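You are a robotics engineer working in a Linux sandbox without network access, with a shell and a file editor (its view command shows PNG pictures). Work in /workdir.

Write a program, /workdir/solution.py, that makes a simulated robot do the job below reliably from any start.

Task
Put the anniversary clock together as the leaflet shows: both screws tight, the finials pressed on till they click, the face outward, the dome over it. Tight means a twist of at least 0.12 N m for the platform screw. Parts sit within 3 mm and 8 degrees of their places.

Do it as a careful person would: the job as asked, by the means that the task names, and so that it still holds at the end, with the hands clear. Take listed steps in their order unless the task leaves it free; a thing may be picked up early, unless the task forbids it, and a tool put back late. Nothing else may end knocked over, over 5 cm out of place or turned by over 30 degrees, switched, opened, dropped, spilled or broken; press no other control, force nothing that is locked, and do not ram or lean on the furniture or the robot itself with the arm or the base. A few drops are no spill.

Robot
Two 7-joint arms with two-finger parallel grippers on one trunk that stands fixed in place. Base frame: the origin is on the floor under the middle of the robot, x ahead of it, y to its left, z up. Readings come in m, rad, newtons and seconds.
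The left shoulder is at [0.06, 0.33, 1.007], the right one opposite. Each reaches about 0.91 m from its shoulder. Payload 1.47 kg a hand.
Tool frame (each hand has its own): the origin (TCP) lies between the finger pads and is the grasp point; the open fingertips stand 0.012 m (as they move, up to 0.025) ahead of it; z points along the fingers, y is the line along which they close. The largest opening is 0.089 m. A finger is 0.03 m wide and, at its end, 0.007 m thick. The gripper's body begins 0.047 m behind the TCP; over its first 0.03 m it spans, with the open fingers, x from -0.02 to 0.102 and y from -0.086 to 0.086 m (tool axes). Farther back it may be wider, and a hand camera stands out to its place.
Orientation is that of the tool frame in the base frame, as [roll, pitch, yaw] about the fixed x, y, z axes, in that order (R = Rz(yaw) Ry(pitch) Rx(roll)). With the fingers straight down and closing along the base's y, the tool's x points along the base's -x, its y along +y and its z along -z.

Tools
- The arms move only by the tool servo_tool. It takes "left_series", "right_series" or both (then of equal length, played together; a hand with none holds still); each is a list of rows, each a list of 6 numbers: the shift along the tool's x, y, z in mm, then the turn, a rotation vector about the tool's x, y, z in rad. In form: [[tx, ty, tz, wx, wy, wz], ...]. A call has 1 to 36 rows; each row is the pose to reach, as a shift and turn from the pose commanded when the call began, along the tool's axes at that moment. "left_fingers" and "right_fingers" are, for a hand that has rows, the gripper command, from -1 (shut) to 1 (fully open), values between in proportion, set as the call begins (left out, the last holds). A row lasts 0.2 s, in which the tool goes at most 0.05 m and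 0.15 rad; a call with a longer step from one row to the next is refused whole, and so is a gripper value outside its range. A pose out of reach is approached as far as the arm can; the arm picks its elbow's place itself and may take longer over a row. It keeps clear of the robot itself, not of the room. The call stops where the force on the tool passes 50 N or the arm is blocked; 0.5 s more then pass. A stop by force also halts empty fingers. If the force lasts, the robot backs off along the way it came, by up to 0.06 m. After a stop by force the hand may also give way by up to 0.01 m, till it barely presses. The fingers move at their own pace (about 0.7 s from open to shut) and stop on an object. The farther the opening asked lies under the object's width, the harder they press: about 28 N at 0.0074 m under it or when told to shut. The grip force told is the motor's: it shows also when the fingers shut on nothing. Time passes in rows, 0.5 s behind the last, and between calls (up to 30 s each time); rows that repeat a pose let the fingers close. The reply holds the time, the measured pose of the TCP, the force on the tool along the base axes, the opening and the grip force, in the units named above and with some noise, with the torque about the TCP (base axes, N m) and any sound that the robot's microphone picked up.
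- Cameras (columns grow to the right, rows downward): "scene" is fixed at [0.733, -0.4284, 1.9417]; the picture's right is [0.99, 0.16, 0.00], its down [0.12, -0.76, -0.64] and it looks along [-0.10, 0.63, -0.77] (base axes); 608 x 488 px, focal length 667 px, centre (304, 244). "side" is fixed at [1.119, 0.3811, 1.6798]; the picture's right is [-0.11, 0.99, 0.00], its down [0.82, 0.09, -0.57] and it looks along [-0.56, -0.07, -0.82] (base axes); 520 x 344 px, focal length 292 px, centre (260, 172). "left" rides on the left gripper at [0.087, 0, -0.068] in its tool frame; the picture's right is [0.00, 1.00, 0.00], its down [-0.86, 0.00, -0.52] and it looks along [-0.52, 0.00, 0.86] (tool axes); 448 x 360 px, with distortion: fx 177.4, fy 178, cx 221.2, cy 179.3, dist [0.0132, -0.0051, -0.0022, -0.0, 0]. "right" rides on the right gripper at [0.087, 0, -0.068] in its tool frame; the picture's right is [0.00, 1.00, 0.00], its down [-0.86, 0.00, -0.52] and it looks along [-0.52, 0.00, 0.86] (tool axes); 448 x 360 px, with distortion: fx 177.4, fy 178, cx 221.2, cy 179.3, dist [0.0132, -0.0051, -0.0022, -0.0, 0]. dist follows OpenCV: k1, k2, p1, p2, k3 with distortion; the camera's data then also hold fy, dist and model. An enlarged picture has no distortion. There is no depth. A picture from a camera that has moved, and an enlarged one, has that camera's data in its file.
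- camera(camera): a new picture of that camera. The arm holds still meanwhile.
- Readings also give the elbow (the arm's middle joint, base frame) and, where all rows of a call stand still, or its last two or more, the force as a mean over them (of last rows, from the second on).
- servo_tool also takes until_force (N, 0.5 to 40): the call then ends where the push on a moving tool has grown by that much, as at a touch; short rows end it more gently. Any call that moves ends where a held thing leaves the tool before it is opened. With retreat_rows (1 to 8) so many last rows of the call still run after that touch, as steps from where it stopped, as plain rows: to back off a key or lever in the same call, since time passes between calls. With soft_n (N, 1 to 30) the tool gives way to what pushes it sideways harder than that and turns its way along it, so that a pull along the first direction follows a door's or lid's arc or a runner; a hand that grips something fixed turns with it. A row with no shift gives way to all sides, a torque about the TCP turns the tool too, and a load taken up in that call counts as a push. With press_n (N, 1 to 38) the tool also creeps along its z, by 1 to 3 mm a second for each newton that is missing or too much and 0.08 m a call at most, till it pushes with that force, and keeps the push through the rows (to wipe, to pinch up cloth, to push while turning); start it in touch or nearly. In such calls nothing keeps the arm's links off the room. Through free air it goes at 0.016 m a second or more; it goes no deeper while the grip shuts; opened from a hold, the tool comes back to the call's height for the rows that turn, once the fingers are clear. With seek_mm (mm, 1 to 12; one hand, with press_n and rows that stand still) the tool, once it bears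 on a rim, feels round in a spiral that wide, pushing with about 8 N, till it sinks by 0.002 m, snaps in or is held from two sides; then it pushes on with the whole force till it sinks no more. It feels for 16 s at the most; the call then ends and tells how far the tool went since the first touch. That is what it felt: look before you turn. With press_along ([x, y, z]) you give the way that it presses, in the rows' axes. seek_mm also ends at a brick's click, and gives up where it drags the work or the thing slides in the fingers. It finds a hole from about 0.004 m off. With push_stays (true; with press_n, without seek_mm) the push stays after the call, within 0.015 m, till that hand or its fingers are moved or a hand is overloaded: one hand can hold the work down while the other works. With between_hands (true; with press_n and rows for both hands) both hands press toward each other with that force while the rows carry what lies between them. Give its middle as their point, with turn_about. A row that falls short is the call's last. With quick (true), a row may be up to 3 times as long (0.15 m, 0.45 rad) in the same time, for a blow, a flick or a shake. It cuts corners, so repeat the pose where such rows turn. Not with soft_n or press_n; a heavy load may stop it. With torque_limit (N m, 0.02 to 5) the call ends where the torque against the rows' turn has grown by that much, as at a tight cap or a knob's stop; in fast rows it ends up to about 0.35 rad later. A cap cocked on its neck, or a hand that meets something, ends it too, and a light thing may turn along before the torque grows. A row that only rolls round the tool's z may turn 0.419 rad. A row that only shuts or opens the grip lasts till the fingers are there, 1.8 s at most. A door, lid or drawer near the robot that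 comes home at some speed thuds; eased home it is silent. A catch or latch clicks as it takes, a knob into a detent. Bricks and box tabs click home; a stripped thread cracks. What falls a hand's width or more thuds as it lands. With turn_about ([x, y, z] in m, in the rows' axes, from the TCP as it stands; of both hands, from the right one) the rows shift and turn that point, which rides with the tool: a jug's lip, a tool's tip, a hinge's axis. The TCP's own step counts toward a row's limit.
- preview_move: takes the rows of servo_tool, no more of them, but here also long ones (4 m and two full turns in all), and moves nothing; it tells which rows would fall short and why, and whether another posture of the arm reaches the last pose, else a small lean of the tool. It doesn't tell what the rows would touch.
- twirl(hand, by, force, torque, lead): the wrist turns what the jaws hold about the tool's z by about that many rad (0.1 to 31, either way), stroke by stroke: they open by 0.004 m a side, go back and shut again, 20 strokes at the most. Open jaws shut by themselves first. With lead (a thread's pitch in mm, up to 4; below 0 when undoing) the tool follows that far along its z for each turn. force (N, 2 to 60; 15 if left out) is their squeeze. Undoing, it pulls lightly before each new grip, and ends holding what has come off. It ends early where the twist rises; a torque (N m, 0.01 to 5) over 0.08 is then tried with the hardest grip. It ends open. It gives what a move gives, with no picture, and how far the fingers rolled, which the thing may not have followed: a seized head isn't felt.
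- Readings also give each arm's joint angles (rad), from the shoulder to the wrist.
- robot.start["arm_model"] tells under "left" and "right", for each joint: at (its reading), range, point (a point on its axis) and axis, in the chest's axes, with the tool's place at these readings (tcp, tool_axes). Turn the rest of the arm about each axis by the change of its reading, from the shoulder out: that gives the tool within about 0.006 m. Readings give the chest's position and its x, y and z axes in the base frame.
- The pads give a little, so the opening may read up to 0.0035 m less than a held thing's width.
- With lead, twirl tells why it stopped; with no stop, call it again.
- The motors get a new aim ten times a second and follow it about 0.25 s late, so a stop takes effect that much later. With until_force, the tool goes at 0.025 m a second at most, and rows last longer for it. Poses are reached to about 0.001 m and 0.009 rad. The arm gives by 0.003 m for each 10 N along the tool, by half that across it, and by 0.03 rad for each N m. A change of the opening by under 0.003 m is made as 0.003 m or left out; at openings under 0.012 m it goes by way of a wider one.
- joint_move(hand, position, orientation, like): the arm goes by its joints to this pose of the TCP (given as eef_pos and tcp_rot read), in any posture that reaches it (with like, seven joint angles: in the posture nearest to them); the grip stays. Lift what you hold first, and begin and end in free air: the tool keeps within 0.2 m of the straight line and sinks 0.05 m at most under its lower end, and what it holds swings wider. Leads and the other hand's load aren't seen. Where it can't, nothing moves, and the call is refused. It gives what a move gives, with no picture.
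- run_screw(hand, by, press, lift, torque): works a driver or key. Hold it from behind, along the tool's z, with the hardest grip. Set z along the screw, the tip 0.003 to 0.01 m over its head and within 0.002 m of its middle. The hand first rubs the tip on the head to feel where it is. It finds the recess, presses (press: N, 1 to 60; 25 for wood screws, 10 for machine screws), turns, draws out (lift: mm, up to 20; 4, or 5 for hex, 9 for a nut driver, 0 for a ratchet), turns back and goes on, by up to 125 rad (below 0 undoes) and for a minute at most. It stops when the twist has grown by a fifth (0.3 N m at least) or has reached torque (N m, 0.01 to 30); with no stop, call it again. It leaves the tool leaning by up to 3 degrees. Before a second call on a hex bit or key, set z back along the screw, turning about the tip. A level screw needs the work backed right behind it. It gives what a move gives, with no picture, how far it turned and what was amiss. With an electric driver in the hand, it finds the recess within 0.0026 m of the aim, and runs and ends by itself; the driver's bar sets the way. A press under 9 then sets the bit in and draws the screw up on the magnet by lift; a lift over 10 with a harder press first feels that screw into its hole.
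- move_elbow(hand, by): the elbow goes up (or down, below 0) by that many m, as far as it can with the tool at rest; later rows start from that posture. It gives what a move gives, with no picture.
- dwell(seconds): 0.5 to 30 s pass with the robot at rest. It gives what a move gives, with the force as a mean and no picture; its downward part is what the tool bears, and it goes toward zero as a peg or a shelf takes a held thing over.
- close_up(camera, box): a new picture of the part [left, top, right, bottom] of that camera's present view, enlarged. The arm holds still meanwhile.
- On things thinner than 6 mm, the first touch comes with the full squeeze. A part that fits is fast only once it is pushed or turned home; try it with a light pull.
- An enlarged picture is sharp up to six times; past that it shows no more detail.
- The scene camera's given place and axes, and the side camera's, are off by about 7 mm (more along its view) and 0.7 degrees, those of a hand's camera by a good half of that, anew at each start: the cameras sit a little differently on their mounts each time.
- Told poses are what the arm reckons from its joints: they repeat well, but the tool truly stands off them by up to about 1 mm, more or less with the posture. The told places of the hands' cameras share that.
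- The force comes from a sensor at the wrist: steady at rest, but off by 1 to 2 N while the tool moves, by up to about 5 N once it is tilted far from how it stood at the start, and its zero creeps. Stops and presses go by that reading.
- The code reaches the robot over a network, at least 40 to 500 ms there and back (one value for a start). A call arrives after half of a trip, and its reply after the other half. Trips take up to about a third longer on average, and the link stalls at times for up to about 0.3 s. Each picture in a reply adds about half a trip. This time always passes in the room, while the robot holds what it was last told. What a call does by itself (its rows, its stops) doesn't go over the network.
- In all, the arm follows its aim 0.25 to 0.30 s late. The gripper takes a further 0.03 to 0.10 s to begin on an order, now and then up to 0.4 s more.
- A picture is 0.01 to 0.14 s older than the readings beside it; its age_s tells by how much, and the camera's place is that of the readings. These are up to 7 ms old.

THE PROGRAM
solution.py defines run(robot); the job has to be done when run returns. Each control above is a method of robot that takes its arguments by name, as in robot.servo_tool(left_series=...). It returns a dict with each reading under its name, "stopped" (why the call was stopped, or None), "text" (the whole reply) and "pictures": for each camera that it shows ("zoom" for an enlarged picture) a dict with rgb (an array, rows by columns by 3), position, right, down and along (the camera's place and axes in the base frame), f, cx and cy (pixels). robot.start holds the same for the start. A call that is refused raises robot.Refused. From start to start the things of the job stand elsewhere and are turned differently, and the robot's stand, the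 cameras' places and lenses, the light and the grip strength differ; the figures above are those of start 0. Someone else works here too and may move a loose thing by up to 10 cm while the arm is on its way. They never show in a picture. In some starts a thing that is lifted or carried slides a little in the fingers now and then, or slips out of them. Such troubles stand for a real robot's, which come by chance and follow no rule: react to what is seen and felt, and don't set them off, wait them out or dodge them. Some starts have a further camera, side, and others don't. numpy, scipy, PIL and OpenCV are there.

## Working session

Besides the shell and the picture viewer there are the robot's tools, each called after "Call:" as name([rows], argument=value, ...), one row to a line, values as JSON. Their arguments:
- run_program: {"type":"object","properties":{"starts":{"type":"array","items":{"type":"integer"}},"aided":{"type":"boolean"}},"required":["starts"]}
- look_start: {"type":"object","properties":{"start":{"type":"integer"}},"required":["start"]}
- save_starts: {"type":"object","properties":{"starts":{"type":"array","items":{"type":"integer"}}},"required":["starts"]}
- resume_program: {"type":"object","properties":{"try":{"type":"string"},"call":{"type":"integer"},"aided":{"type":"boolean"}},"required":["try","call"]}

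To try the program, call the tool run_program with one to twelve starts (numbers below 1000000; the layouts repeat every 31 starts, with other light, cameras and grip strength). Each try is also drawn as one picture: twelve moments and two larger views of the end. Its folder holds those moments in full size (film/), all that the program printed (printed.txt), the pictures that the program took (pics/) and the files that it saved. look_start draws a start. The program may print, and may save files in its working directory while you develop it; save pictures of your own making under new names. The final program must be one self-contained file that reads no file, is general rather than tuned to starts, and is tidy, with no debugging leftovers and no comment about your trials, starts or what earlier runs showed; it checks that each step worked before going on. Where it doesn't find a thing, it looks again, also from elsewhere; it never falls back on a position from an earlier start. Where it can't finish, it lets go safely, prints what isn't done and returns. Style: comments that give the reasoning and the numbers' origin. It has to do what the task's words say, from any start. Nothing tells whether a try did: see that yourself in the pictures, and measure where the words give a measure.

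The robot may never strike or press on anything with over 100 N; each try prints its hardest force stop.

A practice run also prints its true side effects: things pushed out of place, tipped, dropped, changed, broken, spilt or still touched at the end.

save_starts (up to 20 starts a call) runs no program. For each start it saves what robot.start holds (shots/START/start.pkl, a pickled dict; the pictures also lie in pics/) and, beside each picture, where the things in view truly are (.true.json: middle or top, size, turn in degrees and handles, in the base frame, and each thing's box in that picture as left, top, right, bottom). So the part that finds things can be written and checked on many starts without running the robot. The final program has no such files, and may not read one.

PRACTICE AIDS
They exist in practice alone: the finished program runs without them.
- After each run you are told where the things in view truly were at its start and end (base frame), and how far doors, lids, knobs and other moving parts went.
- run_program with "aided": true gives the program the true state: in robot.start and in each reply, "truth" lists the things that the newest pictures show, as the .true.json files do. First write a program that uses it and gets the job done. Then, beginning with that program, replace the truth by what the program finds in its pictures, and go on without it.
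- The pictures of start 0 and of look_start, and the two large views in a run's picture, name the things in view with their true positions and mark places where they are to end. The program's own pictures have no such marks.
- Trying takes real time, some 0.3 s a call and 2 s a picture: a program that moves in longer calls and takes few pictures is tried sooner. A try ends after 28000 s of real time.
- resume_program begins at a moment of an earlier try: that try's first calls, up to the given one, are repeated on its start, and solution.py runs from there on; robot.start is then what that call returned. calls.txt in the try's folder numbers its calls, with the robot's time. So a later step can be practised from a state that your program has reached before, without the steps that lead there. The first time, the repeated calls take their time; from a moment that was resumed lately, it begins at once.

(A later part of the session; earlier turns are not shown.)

```bash
cd /workdir; sed -n 1,55p src/h_hands.py; echo ...; sed -n 145,200p src/h_hands.py; echo ...; sed -n 258,350p src/h_hands.py; echo ...; sed -n 430,621p src/h_hands.py
```

```text
# ---------------------------------------------------------------- looking, picking up and putting down

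class Hands:
    def __init__(self, robot):
        self.robot, self.link = robot, Link(robot)
        self.arms = [Arm(self.link, name) for name in HANDS]
        self.lens = {name: robot.start["pictures"][name] for name in HANDS}
        self.world, self.surveyed = None, False
        self.latest = None    # the arm that last went to work somewhere, and its pose there

    # ------------------------------------------------------------ moving

    def room(self, arm, but=(), extra=None):
        """What is in this arm's way; unless told otherwise, the other hand is taken to be at rest."""
        return Room(self.world, [*but, *(arm.held or ())[:1]], [(HAND, self.other(arm).rest)] if extra is None else extra)

    def other(self, arm):
        return self.arms[arm is self.arms[0]]

    def move(self, arm, *stations, **options):
        why = arm.go(*stations, **options)
        if why:
            raise Stuck(f"the {arm.name} arm stopped: {why}")

    def cross_over(self, arm, goal, *then, opening=None, gaps=(0.012, 0.004)):
        other = self.other(arm)
        beside = [(HAND, other.pose)] + [(thing.solid, other.pose @ pose) for thing, pose in filter(None, [other.held])]
        room, widest = self.room(arm, extra=beside), max(arm.opening, opening or 0)
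        way = next(filter(None, (route(arm, room, goal, widest, gap) for gap in gaps)), None)
        if not way:
            raise NoWay("no free way for the hand")
        up, postures, down = way
        if up:
            self.move(arm, *up)
        for joints in postures:
            arm.swing_to(joints)
        self.move(arm, *down, *then, opening=opening)

    def park(self, arm):
        if norm((arm.pose - arm.rest)[:3, 3]) > 0.02:
            self.cross_over(arm, arm.rest)

    def travel(self, arm, goal, *then, opening=None):
        if then:
            self.latest = arm, goal
        self.park(self.other(arm))
        try:
            self.cross_over(arm, goal, *then, opening=opening, gaps=[0.012])
        except NoWay:    # from the rest there may be one
            self.park(arm)
            self.cross_over(arm, goal, *then, opening=opening)

    # ------------------------------------------------------------ pictures

    def enlarged(self, arm, centre, half):
...
    def refit(self, thing, views, prior=FREE, reach=3 * MM, pose=None):
        """The thing's pose by these views, and how much of its outline they bear out."""
        others = self.world.near(thing.middle, thing.solid.radius + 0.06, [thing] + [a.held[0] for a in self.arms if a.held])
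        guess = thing.pose if pose is None else pose
        pose, share = fit(thing.solid, guess, views, prior, others, reach)
        if thing.solid is DOME:    # from above, its thin ring is seen edge-on and hardly shows
            share = max(share, fit(KNOB, pose, views, belief([3e-4] * 3 + [1e-3] * 3), others, MM)[1])
        if thing.solid is FACE and sum(dial_shows(view, pose, others) for view in views) < -0.08:
            share = 0.0
        if thing.kind.round:    # its spin doesn't show, and must not wander
            pose = pose @ turn(z=-to_row(inv(guess) @ pose)[5])
        return pose, share

    # ------------------------------------------------------------ picking up and putting down

    def pick(self, plan, views):
        arm, grip, thing = plan.arm, plan.grip, plan.thing
        spin = inv(thing.pose) @ plan.taken
        self.travel(arm, backed(plan.taken @ grip.pose, 0.04),
                    backed(plan.taken @ grip.pose, 0.022), opening=grip.width + plan.spare + 0.01)
        # A last look, for someone may have moved it meanwhile.
        view = self.snap(arm, thing.middle, thing.solid.radius + 0.008)
        pose, share = self.refit(thing, views + [view], self.resting_belief(thing.pose))
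        _, there = self.refit(thing, [view], belief([3e-4] * 3 + [0.02] * 3), MM, pose)
        self.note("last look", thing, pose, [view], share, there)
        if there < (0.2 if thing.solid is SCREW else 0.3):    # steel has faint edges on the grey table
            thing.share = 0.0
            raise Trouble(f"the {thing.kind.name} is no longer where it was")
        thing.pose = pose
        goal = pose @ spin @ grip.pose
        self.move(arm, backed(goal, 0.02), backed(goal, 0.012), opening=grip.width + plan.spare, step=0.008)
        self.grasp(plan, pose @ spin)
        self.move(arm, backed(arm.aim, 0.012), backed(arm.aim, 0.04), step=0.012)

    def grasp(self, plan, pose):
        """The last stretch to a part that has this pose, and the grip."""
        arm, grip, thing, goal = plan.arm, plan.grip, plan.thing, pose @ plan.grip.pose
        thing.share = 0.0
        if arm.go(goal, step=2 * MM, until_force=4) and norm(arm.pose[:3, 3] - goal[:3, 3]) > 2 * MM:
            raise Stuck(f"the fingers met something on their way to the {thing.kind.name}")
        arm.grip(0 if grip.rough else max(grip.width - 0.008, 0))
        self.note("grip", thing.kind.name, grip.width, arm.opening, to_row(inv(goal) @ arm.pose) * 1000)
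        # A bulky part that is only to be moved may as well be held askew.
        askew = (2 * MM < arm.opening - grip.width < 8 * MM and thing.kind.name in ("movement", "face", "platform")
                 and not plan.seat)
        if grip.rough or askew:
            grip = plan.grip = Grip(grip.solid, grip.pose, grip.point, max(arm.opening, 4 * MM), grip.cost, rough=True)
        if abs(arm.opening - grip.width) > (4.5 if thing.solid is SCREWDRIVER else 2) * MM:    # its handle isn't round
            raise Stuck(f"the fingers closed to {arm.opening / MM:.1f} mm on the {thing.kind.name}")
        # The pads centre the part and square it up; only its place and lean in their plane stay as they were.
        at_point = inv(grip.pose) @ shift(*grip.point)
        at_point[:3, :3] = np.eye(3)
        error = to_row(inv(at_point) @ inv(arm.pose) @ goal @ at_point) * [1, 0, 1, 0, 1, 0]
        arm.gripped = at_point @ from_row(error) @ inv(at_point) @ inv(grip.pose)
        arm.held, arm.plan, arm.width = (thing, arm.gripped), plan, arm.opening

...
        return pose

    def put_back(self, arm, look=True):
        if arm.plan.grip in FROM_BEHIND:
            arm = self.hand_over(arm)
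        self.set_down(arm, arm.plan.taken, look)

    @staticmethod
    def resting_belief(pose):
        return FLAT if abs(pose[2, 2]) > 0.99999 else FREE

    def pads(self, arm):
        """The tool's axes at the pinched place, in the held part's frame."""
        return inv(arm.gripped) @ shift(*apply(arm.gripped, arm.plan.grip.point))

    @staticmethod
    def feel_hold(arm):
        thing = arm.held[0]
        if arm.opening < max(arm.plan.grip.width - 7 * MM, MM):    # the fingers have closed on nothing
            arm.held = None
        if abs(arm.opening - arm.width) > (4 if thing.solid is SCREWDRIVER else 2.5) * MM or not arm.held:
            raise Trouble(f"the {thing.kind.name} has slipped")

    def in_hand(self, arm):
        """Look at the held part, and allow for any slide in the fingers."""
        if arm.held[0].solid is SCREWDRIVER:
            return self.sight_blade(arm)
        self.feel_hold(arm)
        thing, pose, pads = arm.held[0], arm.gripped, self.pads(arm)
        view = self.snap(arm, apply(arm.pose @ pose, thing.solid.middle), thing.solid.radius + 0.008)
        held, reach = view.tool @ pose, 1.5 * MM + 0.03 * thing.solid.radius
        sway = 1e-4 if thing.solid is DOME else 0.005    # its faint ring, far down, tells less than the pads do
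        seen, share = self.refit(thing, [view], belief([4e-4, 2e-4, 8e-4, sway, 2 * sway, sway], pads), reach, held)
        if share < 0.55:
            # It may have slid down or swung. One view shows little of that, so it has to fit clearly better.
            prior = belief([8e-4, 2e-4, 15e-4, 1.6 * sway, 8 * sway, 1.6 * sway], pads)
            slid = max((self.refit(thing, [view], prior, reach, backed(held @ pads, -drop * MM) @ turn(y=lean) @ inv(pads))
                        for drop in (0, 3, 6, 9) for lean in (0, 24 * sway, -24 * sway)), key=lambda fitted: fitted[1])
            if slid[1] > max(share + 0.18, 0.66):
                seen, share = slid
                arm.gripped = inv(view.tool) @ seen
        if share < 0.25:
            raise Trouble(f"the {thing.kind.name} does not sit in the fingers as it was taken")
        self.note("in hand", thing, seen, [view], share, to_row(inv(pads) @ inv(pose) @ inv(view.tool) @ seen @ pads) * 1000)
        arm.held = thing, inv(view.tool) @ seen

    def sight_blade(self, arm):
        """The screwdriver may have swung between the pads; its blade shows best by how much."""
        self.feel_hold(arm)
        (driver, before), pads = arm.held, self.pads(arm)
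        view = self.snap(arm, apply(arm.pose @ before, BLADE.middle), 0.02)
        prior, held = belief([1e-4, 1e-4, 1e-4, 0.02, 0.04, 0.02], pads), view.tool @ before
        guesses = [held @ pads @ turn(x, y) @ inv(pads) for x in (-0.015, 0.015) for y in np.arange(-0.12, 0.13, 0.03)]
        for solid in (BLADE, BLADE_AND_SHAFT):    # before the robot's own dark stand, only the steel has clear edges
            pose, share = max((fit(solid, T, [view], prior, [(HANDLE, T)], 2 * MM, spacing=3) for T in guesses),
                              key=lambda fitted: fitted[1] - 10 * norm((fitted[0] - held)[:3, 3]))
            if share > 0.55:
                break
        self.note("blade", Thing(BLADE, pose), pose, [view], share, (pose - held)[:3, 3] * 1000)
        if share < 0.38:
            raise Trouble("the driver's blade is not where it should be")
        arm.held = driver, inv(view.tool) @ pose

    def let_go(self, arm):
        (thing, pose), arm.held = arm.held, None
        thing.pose = arm.pose @ pose
        arm.grip(max(arm.plan.grip.width, arm.opening) + arm.plan.grip.let_go_by)
        self.move(arm, backed(arm.aim, 0.01), backed(arm.aim, 0.04), step=0.015)

    def set_down(self, arm, pose, look=True):
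        def tool(height):
            return raised(pose @ inv(arm.held[1]), height)

        self.travel(arm, tool(0.03), tool(0.014))
        if look and not arm.plan.grip.rough:
            self.in_hand(arm)
        self.move(arm, tool(0.012))
        lowest = apply(pose, arm.held[0].solid.points)
        aloft = (lowest[:, 2] - self.world.ground(lowest)).min() > 0.004 and arm.held[0].solid is WEIGHT
        arm.go(tool(0 if aloft else -0.003), step=1.5 * MM, until_force=3)
        self.note("set down", bool(self.link.reply["stopped"]), (arm.pose[:3, 3] - tool(0)[:3, 3]) * 1000)
        self.let_go(arm)
        if arm.plan.grip.rough:    # it may have tipped over
            self.surveyed = False

    def note(self, *what):
        pass


# ---------------------------------------------------------------- taking stock

DESK = 0.74     # a desk's usual height; only for the first search, after which it is measured

...
        for board, seen in zip(self.world.boards, boards):
            board.pose = raised(seen.pose, height + BOARD_THICK - seen.pose[2, 3])

    def sight_base(self, base):
        """The base's pose by three close views. Only its rods and what is on them tell its turn, so every turn is tried."""
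        arm, views = self.nearer_arm(base.middle), []
        for _ in range(3):
            views.append(self.look(arm, base.middle, 0.075, views))
        load = [(thing.solid, inv(base.pose) @ thing.pose) for thing in self.world.parts if thing.host]
        upper = Solid([Piece(apply(T, piece.points) / MM, piece.stuff)
                       for solid, T in [(RODS, np.eye(4))] + load for piece in solid.pieces])
        near = self.world.near(base.middle, 0.15, [thing for thing in self.world.parts if thing.host or thing is base])
        pose, share = fit(DISC, upright(base.pose), views, belief([0.005] * 3 + [1e-3] * 3), near, 4 * MM)
        if share < 0.4:
            raise Trouble("the base is not where it was")
        pose, share = max((fit(upper, pose @ turn(z=yaw), views, belief([2e-4] * 3 + [1e-3, 1e-3, 0.1]), [(DISC, pose)], rounds=3)
                           for yaw in np.radians(np.arange(-90, 90, 6))), key=lambda fitted: fitted[1])
        self.note("base turn", Thing(upper, pose), pose, views, share, to_row(inv(base.pose) @ pose) * 1000)
        if share < 0.3:
            raise Trouble("the base's rods are not to be seen")
        return pose, views

    def adopt_base(self, base):
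        """The close views of the base also settle the table's height and the rest of the camera's offset."""
        pose, views = self.sight_base(base)
        boards, prior, others = self.sightings[-2:], belief([0.005, 0.005, 0.005, 1e-3, 1e-3, 0.1]), []
        with contextlib.suppress(Trouble):
            for _ in range(3):
                others.append(self.look(self.other(self.nearer_arm(base.middle)), base.middle, 0.075, others))
        # Each arm has its own errors, so each gets its own pose of the base.
        self.sightings += [Sighting(BASE, pose, prior, seen) for seen in (others, views)]
        calibrate(self.sightings, 3 * MM)
        calibrate(self.sightings, 2 * MM)
        self.note("bases", (self.sightings[-1].pose - self.sightings[-2].pose)[:3, 3] * 1000, len(others), [to_row(arm.eye.offset) * 1000 for arm in self.arms])
        base.pose = self.sightings[-1].pose
        self.set_table(base.pose[2, 3], boards)
        self.base, self.sightings = base, []

    def follow_base(self, pose, noise):
        """Believe a new pose of the base only if it differs by more than the noise of the views that gave it."""
        ends = [(s * ROD * MM, 0, 0) for s in SIDES]
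        if lengths((apply(pose, ends) - apply(self.base.pose, ends))[:, :2]).max() > noise:
            self.world.shift_with_load(self.base, raised(pose, self.base.pose[2, 3] - pose[2, 3]))

    def survey(self, afresh=False):
        """Find anew where everything is; only what is already fitted on the base is kept."""
        world = self.world
        world.doubt()
        views = self.overview(afresh)
        self.measure_boards(views)
        self.take_stock(views)
        if len(world.parts) < sum(kind.count for kind in KINDS.values()) or not world.scenery:
            self.take_stock(views + self.overview(True))
        if not (world.scenery and self.loose(KINDS["base"]) and any(thing.solid is DOME for thing in world.parts)):
            raise Trouble("the base, the dome or the leaflet is nowhere to be seen")
        world.unseen = 0.0
        if self.base:
            self.follow_base(self.sight_base(self.base)[0], MM)
        else:
            self.adopt_base(self.loose(KINDS["base"])[0])

    def take_stock(self, views):
        world = self.world
        coarse = Search(world, views, world.centre[:3, 3], 0.7, 4 * MM)
        world.top = coarse.table_top()
        coarse.keep_to(world.top)
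        for board in world.boards:
            coarse.explain(board)
        world.scenery = list(filter(None, [coarse.leaflet()])) or world.scenery
        screws, world.parts = self.loose(KINDS["screw"]), [thing for thing in world.parts if thing.host]
        search = Search(world, views, world.centre[:3, 3], 0.6, 1.5 * MM)
        search.keep_to(world.top, *world.scenery)
        for thing in world.boards + world.scenery:
            search.explain(thing, 2 * MM if thing in world.boards else 8 * MM)

        base = next(search.parts([KINDS["base"]]), None)
        if self.base:
            if base:    # its turn doesn't show from afar
                self.follow_base(shift(*(base.pose - self.base.pose)[:3, 3]) @ self.base.pose, 3 * MM)
            base = self.base
        world.parts += [base] if base else []
        for thing in world.parts:
            search.explain(thing)
        for spin in ROUND[:12] if base and not self.base else ():    # so far, its rods may stand anywhere round it
            search.explain(Thing(RODS, base.pose @ spin))
        self.enter(search, [search.dome()])
        self.find_small_parts(search, screws)
        self.note("survey", views)

    def enter(self, search, finds):
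        for thing in filter(None, finds):
            self.world.parts.append(thing)
            search.explain(thing)

    def missing(self):
        return [kind for name, kind in KINDS.items()
                if name not in ("base", "dome") and sum(thing.kind is kind for thing in self.world.parts) < kind.count]

    def find_small_parts(self, search, screws):
        parts, untouched = self.world.parts, [weights.copy() for weights in search.open]
        self.enter(search, search.parts(self.missing()))
        # A screw that has been left alone is easily overlooked from afar, so it stays believed in for a while.
        for screw in screws:
            screw.share -= 0.1
            if self.credit(screw) > 0.35 and all(norm(screw.middle - other.middle) > 0.015 for other in self.loose(screw.kind)):
                parts.append(screw)
        # Of finds beyond the kit's count the least clear go, and those that failed a close look.
        extras = [thing for kind in KINDS.values() for thing in
                  sorted((thing for thing in parts if thing.kind is kind), key=self.credit, reverse=True)[kind.count:]]
        parts[:] = [thing for thing in parts if thing not in extras]
        # Most are glints or shadows, but a part of brass may have been taken for another.
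        search.open = untouched
        for thing in parts if self.missing() else ():
            search.explain(thing)
        self.enter(search, (search.identify(thing.middle, self.missing()) for thing in extras if thing.solid is not SCREW))

    def credit(self, thing):
        too_far = norm((thing.middle - self.nearer_arm(thing.middle).shoulder)[:2]) > 0.9
        return thing.share + 9 * bool(thing.host) - 0.3 * (too_far + sum(norm(thing.middle - place) < 0.01 for place in self.blanks))

    def loose(self, kind):
        return [thing for thing in self.world.parts if thing.kind is kind and not thing.host]

    def examine(self, arm, thing):
        """Settle a part's pose from two sides, and from a third if those leave doubt."""
        views = []
        for enough in (None, 0.62, 0.4):
            views.append(self.look(arm, thing.middle, thing.solid.radius, views,
                                   facing=thing.pose[:3, 1] if thing.solid is FACE else UP))
            if enough:
                pose, share = self.likeliest_pose(thing, views)
                self.note("examine", thing, pose, views, share)
                if share > enough or share > 0.4 and thing.solid.radius > 0.02:
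                    thing.pose = pose
                    return views
        self.blanks.append(thing.middle)
        thing.share = 0.0
        raise Trouble(f"the {thing.kind.name} is not where it was")

    def spots_near(self, thing, views):
        """Where these close views show something unexplained; a fit by edges only finds what is within a few mm."""
        search = Search(self.world, views, thing.middle, 0.03, 0.6 * MM)
        for other in self.world.things:
            if other is not thing and norm(other.middle - thing.middle) < other.solid.radius + 0.07:
                search.explain(other, MM)
        return search.sites()

    def likeliest_pose(self, thing, views):
        """Try the other ways of lying too, which look alike from afar."""
        def merit(fitted):
            # Hidden within a holder, a part would need hardly an edge to fit. And a screw's plain underside is little
            # more than the flange's rim, which fits an upright screw as well.
            plain = thing.solid is SCREW and fitted[0][2, 2] < -0.9
            steepness = 200 if thing.solid.radius < 0.015 else 100
            return fitted[1] - steepness * max(self.world.sunk(thing, fitted[0]) - 1.5 * MM, 0) - 0.1 * plain

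        kind, turns = thing.kind, spins(2) if thing.solid is FACE else spins(1)
        pose, _ = max((self.refit(thing, views, reach=4 * MM, pose=raised(thing.pose @ spin, lift))
                       for lift in (0, 0.006, -0.006) for spin in turns), key=merit)
        middle = pose @ shift(*thing.solid.middle)
        rivals = [pose, thing.pose]
        if kind.name in ("weight", "screw"):
            rivals += [shift(*middle[:3, 3] - apply(T, thing.solid.middle)) @ T for T in rough_poses(kind, 3)]
            places = [thing.middle, middle[:3, 3], *self.spots_near(thing, views)[:2]]
            if len(views) > 2:    # two views left doubt, so search more widely
                places += [thing.middle + 3.5 * MM * level(way) for way in np.arange(6) * np.pi / 3]
            for _ in range(2):    # even in a wrong rest, the best fit comes nearer to the right place
                fits = [self.refit(thing, views, self.resting_belief(T), 3 * MM, shift(*place[:2], self.world.ground(place)) @ T)
                        for T in rough_poses(kind, 3) for place in places]
                rivals += [T for T, _ in fits]
                places = [apply(max(fits, key=merit)[0], thing.solid.middle)]
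            if kind.name == "weight" and max(map(merit, fits)) < 0.8:    # it may lean on something; only its hole tells how
                leaning = [shift(*places[0]) @ yaw @ turn(y=tilt) @ shift(*-WEIGHT.middle) for tilt in (0.5, 1) for yaw in spins(6)]
                rivals += [self.refit(thing, views, pose=T)[0] for T in leaning]
        elif kind.name == "movement":
            rivals.append(middle @ turn(z=np.pi) @ shift(*-thing.solid.middle))
        elif kind.name == "platform":    # its faces differ only by the pins, which can't fail to show if they are on top
            down, up = sorted((pose, pose @ shift(z=PLATFORM_THICK * MM) @ turn(x=np.pi)), key=lambda T: T[2, 2])
            pins = fit(PLATE_PINS, up, views, belief([5e-4] * 3 + [0.01] * 3), [(PLATE, up)], 1.5 * MM)[1]
            self.note("pins", pins)
            rivals = [up if pins > 0.35 else down]
        pose, share = max((self.refit(thing, views, self.resting_belief(T), 1.5 * MM, T) for T in rivals), key=merit)
        # A part that stands nearly upright stands quite upright, unless that fits clearly worse.
        if abs(pose[2, 2]) > 0.99:
            about = shift(*apply(pose, thing.solid.middle))
            level_pose = about @ swing(np.sign(pose[2, 2]) * pose[:3, 2], UP) @ inv(about) @ pose
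            level_pose, level_share = self.refit(thing, views, FLAT, MM, level_pose)
            if level_share > share - 0.04:
                pose, share = level_pose, level_share
        return pose, merit((pose, share))
```

```bash
cd /workdir; sed -n 1,330p src/f_world.py
```

```text
# ---------------------------------------------------------------- kinds of part, and how each can be held

OPEN_BY = 6 * MM    # round a part that is to be picked up
LET_GO_BY = 4 * MM  # from one that is set down


def spins(n):
    return np.array([turn(z=2 * np.pi * k / n) for k in range(n)])


class Grip:
    """The tool's pose in a part's frame when the pads, this far apart, hold it at this point."""

    def __init__(self, solid, pose, point, width, cost, rough=False):
        self.solid, self.pose, self.point, self.width, self.cost = solid, pose, point, width, cost
        self.rough = rough    # the part may turn anyhow as the fingers close, and tip over as they open
        self.let_go_by = 0.02 if rough else LET_GO_BY
        self.axial, self.camera_high = pose[2, 2] < -0.999, pose[2, 0] > -0.72


class Hold:
    """A place to pinch (mm): its height and x in the part, azimuths of the closing line, width between the pads.

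    depths: how far the fingertips may pass that place, the best first; leans: the angles (degrees)
    that the fingers may make with the part's axis; offsets: how far the place may lie off the pads' middle.
    """

    axes = np.eye(4)

    def __init__(self, height, azimuths, width, depths, leans=range(0, 91, 15), cost=0.0, offsets=(0, 6, 10), x=0):
        self.point, self.azimuths, self.width, self.depths = np.array([x, 0, height]) * MM, azimuths, width, depths
        self.leans, self.cost, self.offsets = leans, cost, offsets

    def grips(self, solid):
        point, width = self.point, self.width * MM
        boxes = hand_boxes(width)
        for bearing, lean, offset, depth in itertools.product(
                self.azimuths, {s * a for a in self.leans for s in SIDES},
                {s * x for x in self.offsets for s in SIDES}, self.depths):
            pose = (shift(*point) @ self.axes @ turn(z=np.radians(bearing - 90)) @ turn(y=np.pi + np.radians(lean))
                    @ shift(-offset * MM, 0, depth * MM - fingertip(width)))
            gaps = box_gaps(solid.cloud, pose, boxes, 1)
            if gaps[:3].min() > -0.4 * MM and gaps[3:].min() > 4 * MM:
                yield Grip(solid, pose, point, width, self.cost + abs(lean) / 90 + (offset / 16) ** 2
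                           + 0.25 * self.depths.index(depth))


class EndHold(Hold):
    """By both ends: the only hold on a round part that lies crosswise so far away that the hand must lean out to it."""

    axes = frame([0, 0, 0], [1, 0, 0], [0, 1, 0])

    def __init__(self, length):
        super().__init__(length / 2, (90, 270), length, (4.5, 3.2), (0,), 1.5, (0, 8, 11.5))


def by_corner(height, azimuths, width, over, tilt, leans, cost, x=0):
    """Holds for a part that lies with its axis so tilted and the place so high over the ground.

    Leaning fingers reach that low only with their round corners.
    """
    above = over - FINGER_CORNER - np.clip(0.2 * over + 0.28, 0.7, 2)
    return [Hold(height, azimuths, width, (FINGER_CORNER + above * np.cos(slant),), (lean,), cost,
                 (FINGER_HALF - FINGER_CORNER - above * np.sin(slant),), x)
            for lean in leans for slant in [np.radians(abs(tilt - lean))]]


class Kind:
    """symmetry: the turns that leave the part looking the same.

    rests: the ways it can lie on a flat top, the handiest first: each as the tilt of its axis and
    the azimuth, in its own frame, of the side that is then uppermost (degrees).
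    """

    def __init__(self, name, solid, symmetry, rests, holds):
        self.name, self.solid, self.symmetry, self.holds = name, solid, symmetry, holds
        self.count = {"weight": 4, "pillar": 2, "screw": 2, "finial": 2}.get(name, 1)
        self.round, self.rests = len(symmetry) > 4, [self.resting(*rest) for rest in rests]

    def resting(self, tilt, side=0):
        """The pose in which it lies like that at height zero, with its middle over the origin."""
        T = turn(y=-np.radians(tilt)) @ turn(z=-np.radians(side))
        return shift(*-apply(T, self.solid.middle)[:2], -apply(T, self.solid.points)[:, 2].min()) @ T

    def nearest_rest(self, pose):
        """Number of the rest that a pose is most like."""
        ups = (pose @ self.symmetry)[:, 2, :3]
        return int(np.argmax([(ups @ rest[2, :3]).max() for rest in self.rests]))

    def grips(self):
        return [grip for hold in self.holds for grip in hold.grips(self.solid)]


def with_ends_swapped(turns, height):
    return np.concatenate([turns, turns @ shift(z=height * MM) @ turn(y=np.pi)])


ROUND = spins(24)
KINDS = {kind.name: kind for kind in [
    Kind("base", BASE, spins(2), [(0,)], []),
    Kind("pendulum", PENDULUM, spins(4), [(0,), (23,), (109,)], [
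        Hold(45, (0, 22.5, 45, 67.5), 12.9, (7,), range(0, 76, 15), offsets=(0, 8)),
        *by_corner(45, (0,), 12.9, 7, 109, (45, 50, 60, 68, 75, 90, 109), 0.3)]),
    Kind("weight", WEIGHT, with_ends_swapped(spins(48), 15.8), [(0,), (90,)], [
        Hold(7.9, (90,), 16, (5.5, 4), (0, 8, 15, 30, 45, 60, 75, 90), offsets=(0, 9, 11.5)), EndHold(15.8)]),
    Kind("pillar", PILLAR, with_ends_swapped(ROUND, PILLAR_HEIGHT), [(0,), (90,)], [
        Hold(PILLAR_HEIGHT - 2, (90,), 15.2, (16,), (0,), offsets=(0,)),
        Hold(38, (90,), 13.8, (5,), (60, 75, 90), 0.3, (0,)),
        *by_corner(38, (90,), 15.2, 7.9, 90, (30, 38, 45, 53), 0.3), EndHold(PILLAR_HEIGHT)]),
    Kind("platform", PLATFORM, spins(2), [(0,), (90, 90), (150, 90)], [
        Hold(2.1, (90,), 28, (6, 3, 1.3), (0, 10, 20, 30, 45), offsets=(0, 11)),
        *[hold for x in (0, 10, 22) for hold in by_corner(2.1, (90,), 28, 2.1, 0, (20, 30, 40, 50), 0.9 + x / 10, x)],
        Hold(9, range(0, 180, 20), 3.6, (3.2,), (30, 45, 55), 6.0, (12.2,), 12)]),
    Kind("screw", SCREW, ROUND, [(0,), (46,), (180,)], [
        # By the flange, for the pads would climb over the head. They end 1.4 mm short of the fingertips.
        Hold(4.7, (90,), 12.3, (3.1,), (0,), offsets=(0, 6, 11.5)),
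        Hold(4.7, (90,), 12.3, (3.5,), range(10, 91, 10), 1.5, (0, 11.5)),
        Hold(4.7, (90,), 12.3, (2.8,), (135, 150, 180), 1.5, (0, 11.5))]),
    Kind("movement", MOVEMENT, spins(1), [(0,), (90, 270), (90, 0), (90, 180), (101, 90)], [
        Hold(26, (90, 270), 22, (10, 5), range(0, 91, 15), offsets=(0, 8, 12.5)),
        Hold(30, (0, 180), 48, (6,), range(0, 91, 15), 0.6, (0, 8))]),
    Kind("finial", FINIAL, ROUND, [(0,), (90,)], [
        Hold(10, (90,), 11.7, (6.5, 4), range(0, 151, 15), offsets=(0, 7, 11.5)), EndHold(31)]),
    Kind("face", FACE, spins(1), [(90, 270), (90, 90)], [
        Hold(42, (0, 180), 49.6, (7, 4), (0, 15, 30, 45), offsets=(0, 9)),
        *by_corner(36, (0, 180), 49.6, 1.5, 90, (27, 35, 45, 60, 90), 0.5)]),
    Kind("screwdriver", SCREWDRIVER, ROUND, [(83,)], [
        Hold(76, (90,), 34.6, (6, 3.5, 1), (25, 35, 45, 55, 65, 75, 83), offsets=(0, 6))]),
    Kind("dome", DOME, ROUND, [(0,)], [Hold(186, (90,), 22, (8, 5), range(0, 61, 15))])]}


# The screwdriver turns best held from behind, but lies too low to be taken so. One hand takes it by the neck,
# with its camera toward the tip, and leaves the other one the rest of the handle. A lean of 10 degrees adds reach.
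BY_NECK = [g for g in Hold(44, (90,), 28.8, (6, 3), (75, 83, 90), offsets=(0,)).grips(SCREWDRIVER) if g.pose[2, 0] < 0]
FROM_BEHIND = list(Hold(80, (90,), 34.6, (13,), (0, 10), offsets=(0,)).grips(SCREWDRIVER))

# Nor can one hand turn over a screw that stands on its head. It takes the shank with the fingers' round corners,
# 0.8 mm short of the flange; that leaves room for the other hand's fingers, if they close crosswise to these.
BY_SHANK = list(Hold(0.1, (90,), 4.7, (FINGER_CORNER,), (125, 135, 145), offsets=(FINGER_HALF - FINGER_CORNER,)).grips(SCREW))
BY_FLANGE = list(Hold(4.7, (90,), 12.3, (2.8,), (0,), offsets=(0, 11)).grips(SCREW))


def rough_grips(thing, floor, places, yaws, leans):
    """Pinches of a part just as it lies, as deep as the floor allows; for when its holds are blocked."""
    points, own = apply(thing.pose, thing.solid.cloud), turn(z=azimuth(thing.pose[:3, 0]))
    for place, yaw, lean, offset in itertools.product(places, yaws, {s * a for a in leans for s in SIDES},
                                                      {s * x for x in (0, 7, 10, 12) for s in SIDES}):
        T = shift(*apply(thing.pose, place)) @ own @ yaw @ turn(y=np.pi + lean) @ shift(x=offset * MM)
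        x, y, _ = apply(inv(T), points).T
        y = y[np.abs(x) < FINGER_HALF * MM]
        width = round(np.ptp(y), 3)
        T = T @ shift(0, (y.min() + y.max()) / 2, -fingertip(width))
        depth = min((apply(T, hand_corners(hand_boxes(width)))[:, 2].min() - floor - 0.8 * MM) / np.cos(lean), 6 * MM)
        if depth > 0 and width < 0.07:
            yield Grip(thing.solid, inv(thing.pose) @ T @ shift(z=depth), place, width,
                       4 + abs(lean) + (offset / 16) ** 2 + 30 * width, rough=True)


class Thing:
    def __init__(self, solid, pose, kind=None, share=1.0):
        self.solid, self.pose, self.kind = solid, pose, kind
        self.share = share  # of its outline that was borne out when it was found; zero once its place is in doubt
        self.host = None    # what it is fitted on

    @property
    def middle(self):
        return apply(self.pose, self.solid.middle)

    @property
    def placed(self):
        return self.solid, self.pose


def part(name, pose, share=1.0):
    return Thing(KINDS[name].solid, pose, KINDS[name], share)


# ---------------------------------------------------------------- what stands where, and the room left for a hand

class World:
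    def __init__(self, table):
        self.table, self.boards, self.scenery, self.parts = table, [], [], []
        self.top = None     # outline of the table's top
        self.unseen = 0.0   # up to this height (base frame) there may be things not yet found
        self.snags = []     # (arm, tool pose) where something went wrong

    def doubt(self):
        """Till the next survey, ways lead over the top of the leaflet, which is the tallest thing."""
        self.unseen = self.table + LEAFLET.high[2] + 0.02

    @property
    def centre(self):
        """Midway between the boards, with x from the left one to the right one."""
        left, right = (b.pose[:3, 3] for b in self.boards)
        return frame((left + right) / 2, UP, right - left)

    @property
    def things(self):
        return self.boards + self.scenery + self.parts

    def misgivings(self, arm, tools):
        """A cost for poses that are like one with a snag (within 4 cm or 35 degrees), so that the next try differs."""
        cost = np.zeros(len(tools))
        for T in (T for other, T in self.snags if other is arm):
            turned = np.arccos(np.minimum(np.abs((tools[:, :3, 1:3] * T[:3, 1:3]).sum(1)), 1)).sum(1)
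            cost += 2 * np.maximum(1 - lengths((tools - T)[:, :2, 3]) / 0.04 - turned / 0.6, 0)
        return cost

    def ground(self, points):
        """Height of the table or board under each point."""
        points = np.asarray(points, float)
        z = np.full(points.shape[:-1], self.table)
        for b in self.boards:
            on = (np.abs(apply(inv(b.pose), points)[..., :2]) < b.solid.high[:2]).all(-1)
            z = np.where(on, self.table + BOARD_THICK, z)
        return z

    def floors(self, point):
        """The heights at which a part about this point may stand: a board's edge may be near, or a holder's flat top."""
        heights = set(self.ground(point + 0.008 * spins(8)[:, :3, 0]))
        for b in self.boards:
            place = apply(inv(b.pose), point)[:2]
            for piece in b.solid.pieces:
                low, high = piece.points.min(0), piece.points.max(0)
                if piece.stuff == WOOD and (high - low)[:2].min() > 0.015 and ((low[:2] < place) & (place < high[:2])).all():
                    heights.add(b.pose[2, 3] + high[2])
        return heights

    def shift_with_load(self, thing, pose):
        """Give a thing a new pose, and take along what is fitted on it."""
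        for other in self.parts:
            if other.host is thing:
                self.shift_with_load(other, pose @ inv(thing.pose) @ other.pose)
        thing.pose = pose

    def near(self, point, radius, but=()):
        """(solid, pose) of the things about a point, to be drawn with one that is being fitted."""
        return [t.placed for t in self.things if t not in but and norm(t.middle - point) < radius + t.solid.radius]

    def in_base(self, points):
        """How deep points lie in the base's foot, whose shining steps can pass for the edges of a part."""
        return max((-DISC.pieces[0].distance(apply(inv(t.pose), points)).min() for t in self.parts if t.solid is BASE), default=-1)

    def sunk(self, thing, pose):
        """How deep a part at this pose would stick in the ground or the base, or a small one in a holder."""
        points = apply(pose, thing.solid.points)
        depth = max((self.ground(points + 0.004 * spins(4)[:, None, :3, 0]).min(0) - points[:, 2]).max(), self.in_base(points))
        for b in self.boards if thing.solid in (SCREW, WEIGHT) else ():
            depth = max(depth, *(-piece.distance(apply(inv(b.pose), points)).min() for piece in b.solid.pieces))
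        return depth


class Room:
    """The world's obstacles as points: all of them near the fingers, one in 10 mm for the rest of the hand."""

    def __init__(self, world, but=(), extra=()):
        self.world, self.to_centre, self.half_width = world, inv(world.centre), 0.61
        clouds = [apply(T, solid.cloud) for solid, T in [t.placed for t in world.things if t not in but] + list(extra)]
        self.fine = np.vstack(clouds + [np.zeros((1, 3))])
        self.coarse = np.asfortranarray(thinned(self.fine, 0.01), np.float32)
        self.tree, self.coarse_tree = (cKDTree(points, balanced_tree=False) for points in (self.fine, self.coarse))

    def pierced(self, tools, boxes):
        """A quick test of many poses at once: whether something lies right within the hand."""
        probes = boxes.mean(1)[:, None] + np.diff(boxes, axis=1) * np.outer([-0.5, 0, 0.5], [0, 0, 1])
        radii = np.repeat(np.diff(boxes, axis=1).min((1, 2)) / 2, 3)
        probes[..., 2] = np.clip(probes[..., 2], boxes[:, :1, 2] + radii[::3, None], boxes[:, 1:, 2] - radii[::3, None])
        probes = np.vstack([*probes, *probes * [1, -1, 1]])
        points = tools[:, None, :3, 3] + np.einsum("kij,pj->kpi", tools[:, :3, :3], probes)
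        return (self.coarse_tree.query(points, distance_upper_bound=radii.max())[0] < np.tile(radii, 2)).any(1)

    def gap(self, T, boxes, corners, exact=True):
        """Room between the hand and the things, and between the fingers and the ground.

        Only the fingers may come really close: the rest of the hand is known less well.
        """
        gaps = box_gaps(self.coarse, T, boxes) - 5 * MM
        if exact and gaps[:3].min() < 8 * MM:
            low, high = boxes[:3, 0].min(0), boxes[:3, 1].max(0)
            close = self.tree.query_ball_point(apply(T, [0, 0, (low[2] + high[2]) / 2]), np.hypot(high[1], 0.039) + 8 * MM)
            gaps[:3] = np.minimum(box_gaps(self.fine[close], T, boxes[:3], 1) - [0, 0, 1.5 * MM], 8 * MM)
        points = apply(T, corners)
        height = points[:, 2] - self.world.ground(points) - np.where(corners[:, 2] < -0.04, 6 * MM, 0)
        return min(gaps.min(), self.wall_gap(T, corners) + 0.015 * (not exact)), height.min()

    def wall_gap(self, T, corners):
        """The table fills a recess 1.3 m wide; the forearm joins the wrist sideways, and needs more room."""
        aside = np.abs(apply(self.to_centre @ T, corners)[:, 0]) + np.where(corners[:, 2] < -0.2, 0.07, 0)
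        return self.half_width - aside.max()

    def load_gap(self, solid, T):
        """Room round the bounding box of a thing that is carried."""
        box, lowest = np.array([[solid.low, solid.high]]) - solid.middle, apply(T, solid.points)
        return min(box_gaps(self.coarse, T @ shift(*solid.middle), box)[0] - 3 * MM,
                   (lowest[:, 2] - self.world.ground(lowest)).min())

    def free(self, arm, T, opening):
        """Room for the hand, its load and the forearm on the way somewhere, with the fingers at any opening up to this."""
        boxes, corners = hand_shape(round(opening, 3), round(min(opening, arm.opening), 3))
        gap = min(self.gap(T, boxes, corners, exact=False))
        if arm.held:
            gap = min(gap, self.load_gap(arm.held[0].solid, T @ arm.held[1]))
        return min(gap, self.forearm_gap(arm, T))

    def forearm_gap(self, arm, T):
        """The wrist is about 0.13 m thick."""
        wrist = arm.wrist(T)
        forearm = wrist + np.outer([0, 0.12, 0.25, 0.5], arm.shoulder + 0.25 * UP - wrist)
        return self.coarse_tree.query(forearm, distance_upper_bound=0.1)[0].min() - 0.066

    def elbow_gap(self, arm, elbow):
        return min(0.55 - abs(apply(self.to_centre, elbow)[0]), elbow[0] - arm.shoulder[0] + arm.rear)

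    def suits(self, arm, T):
        """Whether the arm truly reaches a pose, with room for its elbow; strain is only a quick estimate."""
        joints = arm.posture(T)
        return joints is not None and self.elbow_gap(arm, arm.chain(joints)[1][3]) > -0.01


@functools.lru_cache(maxsize=256)
def hand_shape(opening, gap=None):
    boxes = hand_boxes(opening, gap)
    return boxes, hand_corners(boxes)


def route(arm, room, goal, opening, ample):
    """A short way to a pose that keeps this ample gap to everything; right at a tight end less will do.

    Rows never set the elbow right again, and can leave the wrist flipped over; so the hand only goes up and
```

```bash
cd /workdir; sed -n 400,548p src/i_job.py; grep -n "BASE\|RODS\|DISC\|^ROD\|PLINTH\|LEDGE" src/c_models.py
```

```text
            doubt = [6e-4, 6e-4, 2e-4, 0.003, 0.003, 0.06] if host.solid is PENDULUM else [0.001, 0.001, 2e-4, 0.003, 0.003, 0.02]
            self.follow(arm, host, host.solid.middle * [1, 1, 0.7], host.solid.radius * 0.85, doubt)

    def follow(self, arm, thing, place, radius, doubt):
        view = self.glimpse(arm, apply(thing.pose, place), radius)
        pose, share = self.refit(thing, [view], belief(doubt), 2.5 * MM)
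        self.note("host", thing, pose, [view], share, to_row(inv(thing.pose) @ pose) * 1000)
        if share < 0.27:
            raise Trouble(f"the {thing.kind.name} is not where it was")
        carrier = thing if thing.solid is PENDULUM else self.base    # all else sits on pins, with hardly any play
        self.world.shift_with_load(carrier, pose @ inv(thing.pose) @ carrier.pose)

    def sight_mark(self, arm, seat):
        """By how much a seat's pin, its rod's end or the screw in that is off its believed place; None if it doesn't show."""
        solid, guess = FINIAL_PIN if seat.kind.name == "finial" else SCREW if seat.snug else ROD_END, self.goal(seat)
        view = self.glimpse(arm, apply(guess, solid.middle), 0.015)
        prior = belief([0.002, 0.002, 1e-5, 1e-4, 1e-4, 1e-4])
        pose, share = max((fit(solid, shift(x, y) @ guess, [view], prior, reach=1.5 * MM)
                           for x in (0, -0.002, 0.002) for y in (0, -0.002, 0.002)),
                          key=lambda fitted: fitted[1] - 40 * norm((fitted[0] - guess)[:3, 3]))    # a pin's top mimics its foot
        # The flatter the view, the more an error in the height passes for one along the line of sight.
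        off, sight = (pose - guess)[:3, 3], unit(view.pose[:3, 3] - guess[:3, 3])
        off -= sight * [1, 1, 0] * (off @ sight) / (1 + 14 * sight[2] ** 2)
        self.note("mark", Thing(solid, guess), pose, [view], share, off * 1000, sight[2])
        return off if share > 0.5 else None

    def aim_at(self, arm, seats):
        """Correct the clock's place by a close look at one rod or pin, and its turn too by a look at both rods."""
        offs = [self.sight_mark(arm, seat) for seat in seats]
        if any(off is None for off in offs):
            raise Trouble(f"the {seats[0].kind.name}'s place is not where it was")
        across = (self.goal(seats[-1]) - self.goal(seats[0]))[:3, 3]
        yaw = np.cross(across, offs[-1] - offs[0])[2] / (2 * ROD * MM) ** 2
        self.world.shift_with_load(self.base, shift(*np.mean(offs, axis=0)) @ self.base.pose @ turn(z=yaw))

    def straight_over(self, point):
        """The handiest arm and pose for fingers that point down at a place on the clock, and close across the rods' line."""
        def cost(arm, T):
            return (arm.strain(raised(T, 0.04), 1) + norm(arm.pose[:3, 3] - point)
                    + 9 * any(arm.posture(raised(T, height)) is None for height in (0.02, 0.06)))

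        return min(((arm, frame(point, -UP, s * self.base.pose[:3, 0])) for arm in self.arms for s in SIDES),
                   key=lambda pair: cost(*pair))

    def sight_rods(self):
        """With an empty hand right over the clock, both rods show between the fingers."""
        arm, T = self.straight_over(apply(self.base.pose, [0, 0, ROD_TOP * MM]))
        self.travel(arm, raised(T, 0.04), opening=FULL_OPENING)
        self.measure_host(arm, self.screws[0])
        self.aim_at(arm, self.screws)

    def line_up(self, arm, goal):
        """Come straight down to a pose. The joints stick by up to 0.7 mm, but hardly sideways after such a move."""
        thing, pose = arm.held
        ends = apply(pose, [(s * ROD * MM * (thing.solid is PLATFORM), 0, 0) for s in SIDES])
        for patience in (0.25, 0.3, 0.35, 0.45, 0.6):
            self.move(arm, raised(goal, 0.008), goal, step=0.008)
            off = apply(arm.pose, ends) - apply(goal, ends)
            self.note("line up", off[0] * 1000)
            if lengths(off[:, :2]).max() < patience * MM:
                break

    def insert(self, arm, seat):
        thing, name, spin = arm.held[0], seat.kind.name, inv(raised(self.goal(seat), seat.release)) @ arm.plan.put

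        def tool(height):
            return shift(*nudge[:2], height) @ self.goal(seat) @ spin @ inv(arm.held[1])

        nudge = np.zeros(3)
        self.travel(arm, tool(seat.clear + 0.025), tool(seat.clear + 0.012))
        self.link.sounds = ""
        if name == "dome":    # lower down, it hides the base
            self.in_hand(arm)
            self.measure_host(arm, seat)
            self.line_up(arm, tool(seat.clear + 0.003))
            self.move(arm, tool(seat.entry + 0.012), step=5 * MM, until_force=5)
        # Holes and pins have about 0.6 mm of play; after two misses, places that far aside are tried all round.
        for nudge in [nudge, nudge] + [0.7 * MM * level(k * np.pi / 3) for k in (0, 3, 1, 4, 2, 5)]:
            self.in_hand(arm)
            if name != "dome":
                self.measure_host(arm, seat)
            if name in ("screw", "finial"):
                self.aim_at(arm, [seat])
            self.line_up(arm, tool(seat.entry + 0.003))
            self.feel_hold(arm)
            if (self.stand if name == "screw" else self.lower)(arm, seat, tool):
                break
            self.move(arm, raised(arm.aim, seat.entry + 0.012 - self.short_by(arm, tool)), step=0.008)
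        else:
            self.move(arm, tool(seat.clear + 0.025), step=0.015)
            raise Trouble(f"the {name} does not go onto its place")
        self.let_go(arm)
        if name == "dome":
            self.centre_dome(arm, self.goal(seat) @ spin)
        thing.pose, thing.host, seat.thing = self.goal(seat) @ spin, self.host(seat), thing
        seat.snug = name == "finial" and self.link.clicked
        if name not in ("screw", "dome"):
            self.confirm(arm, seat)

    def centre_dome(self, arm, goal):
        """The dome has 3.8 mm of play round the plinth. Once it stands, its knob shows well how far it is off."""
        for patience in (1.2, 1.5, 2.0, 2.5):
            view = self.snap(arm, apply(goal, KNOB.middle), 0.025)
            pose, share = fit(KNOB, goal, [view], belief([0.003, 0.003, 2e-4, 1e-4, 1e-4, 1e-3]), reach=4 * MM)
            self.note("knob", Thing(KNOB, goal), pose, [view], share, (pose - goal)[:3, 3] * 1000)
            if share < 0.4:
                break
            if norm((pose - goal)[:2, 3]) < patience * MM:
                return
            self.move(arm, backed(pose @ arm.plan.grip.pose, 0.012), step=0.008)
            self.grasp(arm.plan, pose)
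            self.line_up(arm, raised(goal @ inv(arm.held[1]), 0.003))
            arm.go(raised(goal @ inv(arm.held[1]), -0.003), step=MM, until_force=4)
            self.let_go(arm)
        raise Trouble("the dome does not stand in its place")

    @staticmethod
    def short_by(arm, tool):
        return arm.pose[2, 3] - tool(0)[2, 3]

    def lower(self, arm, seat, tool, may_correct=True):
        """Down onto the seat: gently, then firmly enough for a chamfer to guide the part, then feeling round.

        A part that is well on its pin or in its socket counts as put on: let go, it finds its own way down,
        while lifting it again would pull out what it is stuck on.
        """
        well_on, touched, unloaded = max(seat.entry - 0.004, 1.5 * MM) + seat.catch, False, arm.reading("force")[2]
        for force in (4, 9):
            poses = [arm.aim]
            for height, step in ((seat.entry - 0.004, 1.2 * MM), (0.002, 5 * MM), (-0.004 - 0.0003 * force, MM)):
                if height < self.short_by(arm, tool) - MM:
                    poses += between(poses[-1], tool(height), step)
            touched = bool(arm.play(poses[1:], until_force=force)) or touched
            self.note("lowered", touched, (arm.pose[:3, 3] - tool(0)[:3, 3]) * 1000, arm.reading("force"))
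            # After a touch the arm gives way a little, so a seated part reads up to 1.5 mm high.
            if self.short_by(arm, tool) < min(well_on, 2.2 * MM + seat.catch):
                return touched
            if seat.kind.name == "platform":    # a firm push on one end would only tilt it between the pads
                return self.swirl(arm, seat, tool, unloaded)
        if seat.kind.name == "finial" and may_correct:
            # A pin that is met too soon stands higher than believed, and so nearer along the camera's line of sight.
            sight = (raised(arm.pose, 0.012) @ CAMERA_MOUNT - self.goal(seat))[:3, 3]
            error = shift(*sight / sight[2] * np.clip(self.short_by(arm, tool) - seat.entry + 0.3 * MM, 0, 3 * MM))
            if norm(error[:2, 3]) > 0.9 * MM:
                self.note("met too soon", error[:3, 3] * 1000)
                self.line_up(arm, error @ tool(seat.entry + 0.003))
                return self.lower(arm, seat, lambda height: error @ tool(height), False)
        if self.short_by(arm, tool) > well_on:
            arm.press([arm.aim] * 2, 8, seek_mm=2)
5:ROD, ROD_TOP, PLINTH, LEDGE = 42.0, 95.4, 25.5, 16.3
10:DISC = Solid([turned([(70.8, 0), (70.8, 6), (66.8, 10)], sides=96), turned([(66.8, 8), (66.8, LEDGE)], sides=64),
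11:              turned([(58.7, LEDGE), (58.7, 23), (56.2, PLINTH)], sides=64), block(15, 15, (PLINTH, 32.5))])
12:RODS = Solid([piece for s in SIDES for piece in (
13:    turned([(4, PLINTH), (4, ROD_TOP)], STEEL, (s * ROD, 0)), mouth((s * ROD, 0), ROD_TOP, 2.65))])
14:BASE = Solid(DISC.pieces + RODS.pieces, spacing=3 * MM)
16:ROD_END = Solid([turned([(4, SHANK - 0.2), (4, SHANK - 0.1)], STEEL), mouth((0, 0), SHANK - 0.1, 2.65)])
```

```bash
cd /workdir; cat /tmp/c11.py; cat dev/off.py | head -70; ls runs | tail -30; ls shots | head -50
```

```text
exec(open('/workdir/dev/off.py').read()); VERBOSE=0
import warnings; warnings.simplefilter('ignore')
for d in map(float,sys.argv[1:]):
  for yaw in range(0,180,20):
    j=offline('/workdir/runs/063_start26/s0160_weight4.pkl',1); j.note=lambda *a:None
    L=j.arms[0]; u=unit((j.base.middle-L.shoulder)*[1,1,0]); p=L.shoulder+d*u; p[2]=j.base.pose[2,3]
    j.world.shift_with_load(j.base,shift(*p)@turn(z=azimuth(u)+np.radians(yaw))); out=[]
    j.world.parts=[t for t in j.world.parts if t.host or t is j.base or t.kind.name=='face']
    for seat in j.seats[1:]:
        if seat.kind.name=='movement':
            drv=part('screwdriver',np.eye(4))
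            for q in j.screws: out.append('drv%.1f'%min(best_plan(None,Strokes(a,j.room(a),FROM_BEHIND,raised(j.goal(q),.006)@ROUND,.026,0)).cost for a in j.arms))
        best=Plan()
        for arm in j.arms:
            P=j.puts(arm,[],seat)
            if seat.kind.name=='weight': P.bound[[abs(g.pose[2,0])>.15 for g in P.grips]]=np.inf
            best=cheapest([best,best_plan(None,P)])
        out.append('%s%.1f'%(seat.kind.name[:2],best.cost))
        if seat in j.screws: a,T=j.straight_over(apply(j.goal(seat),[0,0,SHANK*MM])); out.append('r%.1f'%a.strain(raised(T,.055),1))
        th=part(seat.kind.name,raised(best.put,-seat.release) if best.arm else j.goal(seat)); th.host=j.host(seat); seat.thing=th; j.world.parts.append(th)
    print(d,yaw,' '.join(out),flush=True)
OFFLINE=1
exec(open('/workdir/dev/tools.py').read()); load(); exec(open('/workdir/dev/dbg.py').read().replace('def overlay','def overlay2').replace('overlay(v','overlay2(v'))
class FakeRobot:
    """goes wherever it is told; no contacts"""
    Refused=RuntimeError
    def __init__(s,start=1,reply=None):
        s.start=pk('/workdir/shots/%d/start.pkl'%start); s.start.update(reply or {}); s.n=0; s.r={k:v for k,v in s.start.items() if k!='pictures'}; s.r['stopped']=None; s.rows=0
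    def pose(s,h):
        T=shift(*s.r[h+'_eef_pos']); T[:3,:3]=Rotation.from_euler('xyz',s.r[h+'_tcp_rot']).as_matrix(); return T
    def servo_tool(s,**a):
        s.n+=1; s.r=dict(s.r)
        for h in HANDS:
            if h+'_series' in a:
                rows=np.array(a[h+'_series']); assert 1<=len(rows)<=36; s.rows+=len(rows); P=[np.eye(4)]+[from_row(r*[MM,MM,MM,1,1,1]) for r in rows]
                for A,B in zip(P,P[1:]): d=to_row(inv(A)@B); assert norm(d[:3])<.05 and norm(d[3:])<.15,d
                T=s.pose(h)@P[-1]; s.r[h+'_eef_pos']=T[:3,3]; s.r[h+'_tcp_rot']=Rotation.from_matrix(T[:3,:3]).as_euler('xyz')
                arm=s.arms[HANDS.index(h)]; q=np.array(s.r[h+'_joint angles']); T0=T@inv(P[-1])
                for X in P[1:]:
                    q=arm.solve(T0@X,q); assert q is not None,'row out of reach'
                s.r[h+'_joint angles']=q; s.r[h+'_elbow']=arm.chain(q)[1][3]
                if h+'_fingers' in a: s.r[h+'_gripper_width']=.0445*(1+a[h+'_fingers'])
        return s.r
    def joint_move(s,hand,position,orientation,like):
        s.n+=1; s.r=dict(s.r); s.r.update({hand+'_eef_pos':position,hand+'_tcp_rot':orientation,hand+'_joint angles':like,hand+'_elbow':s.arms[HANDS.index(hand)].chain(np.array(like))[1][3]}); return s.r
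def offline(f=None,start=1,cls=None):
    s=None
    if f: s=pk(glob.glob(f)[0]) if isinstance(f,str) else f; s=s.get('world',s)
    j=(cls or Dev)(FakeRobot(start,s and s['reply']))
    j.robot.arms=j.arms
    if s: j.restore(s); j.restored=False
    return j
def saved_view(j,f):
    d=pk(f); v=loadview(f,j.arms[HANDS.index(d['arm'])].eye); v.hidden_by=[(fingers(d['w']),v.tool)]; return v
060_start14
060_start15
060_start16
060_start18
060_start19
060_start36
061_start13
061_start31
061_start32
061_start33
061_start37
061_start41
061_start49
061_start50
062_start32
062_start39
062_start40
062_start47
062_start48
062_start50
062_start68
062_start72
063_start20
063_start21
063_start22
063_start23
063_start24
063_start25
063_start26
063_start27
0
1
10
11
12
13
14
15
16
17
18
19
2
3
4
5
6
7
8
9
```

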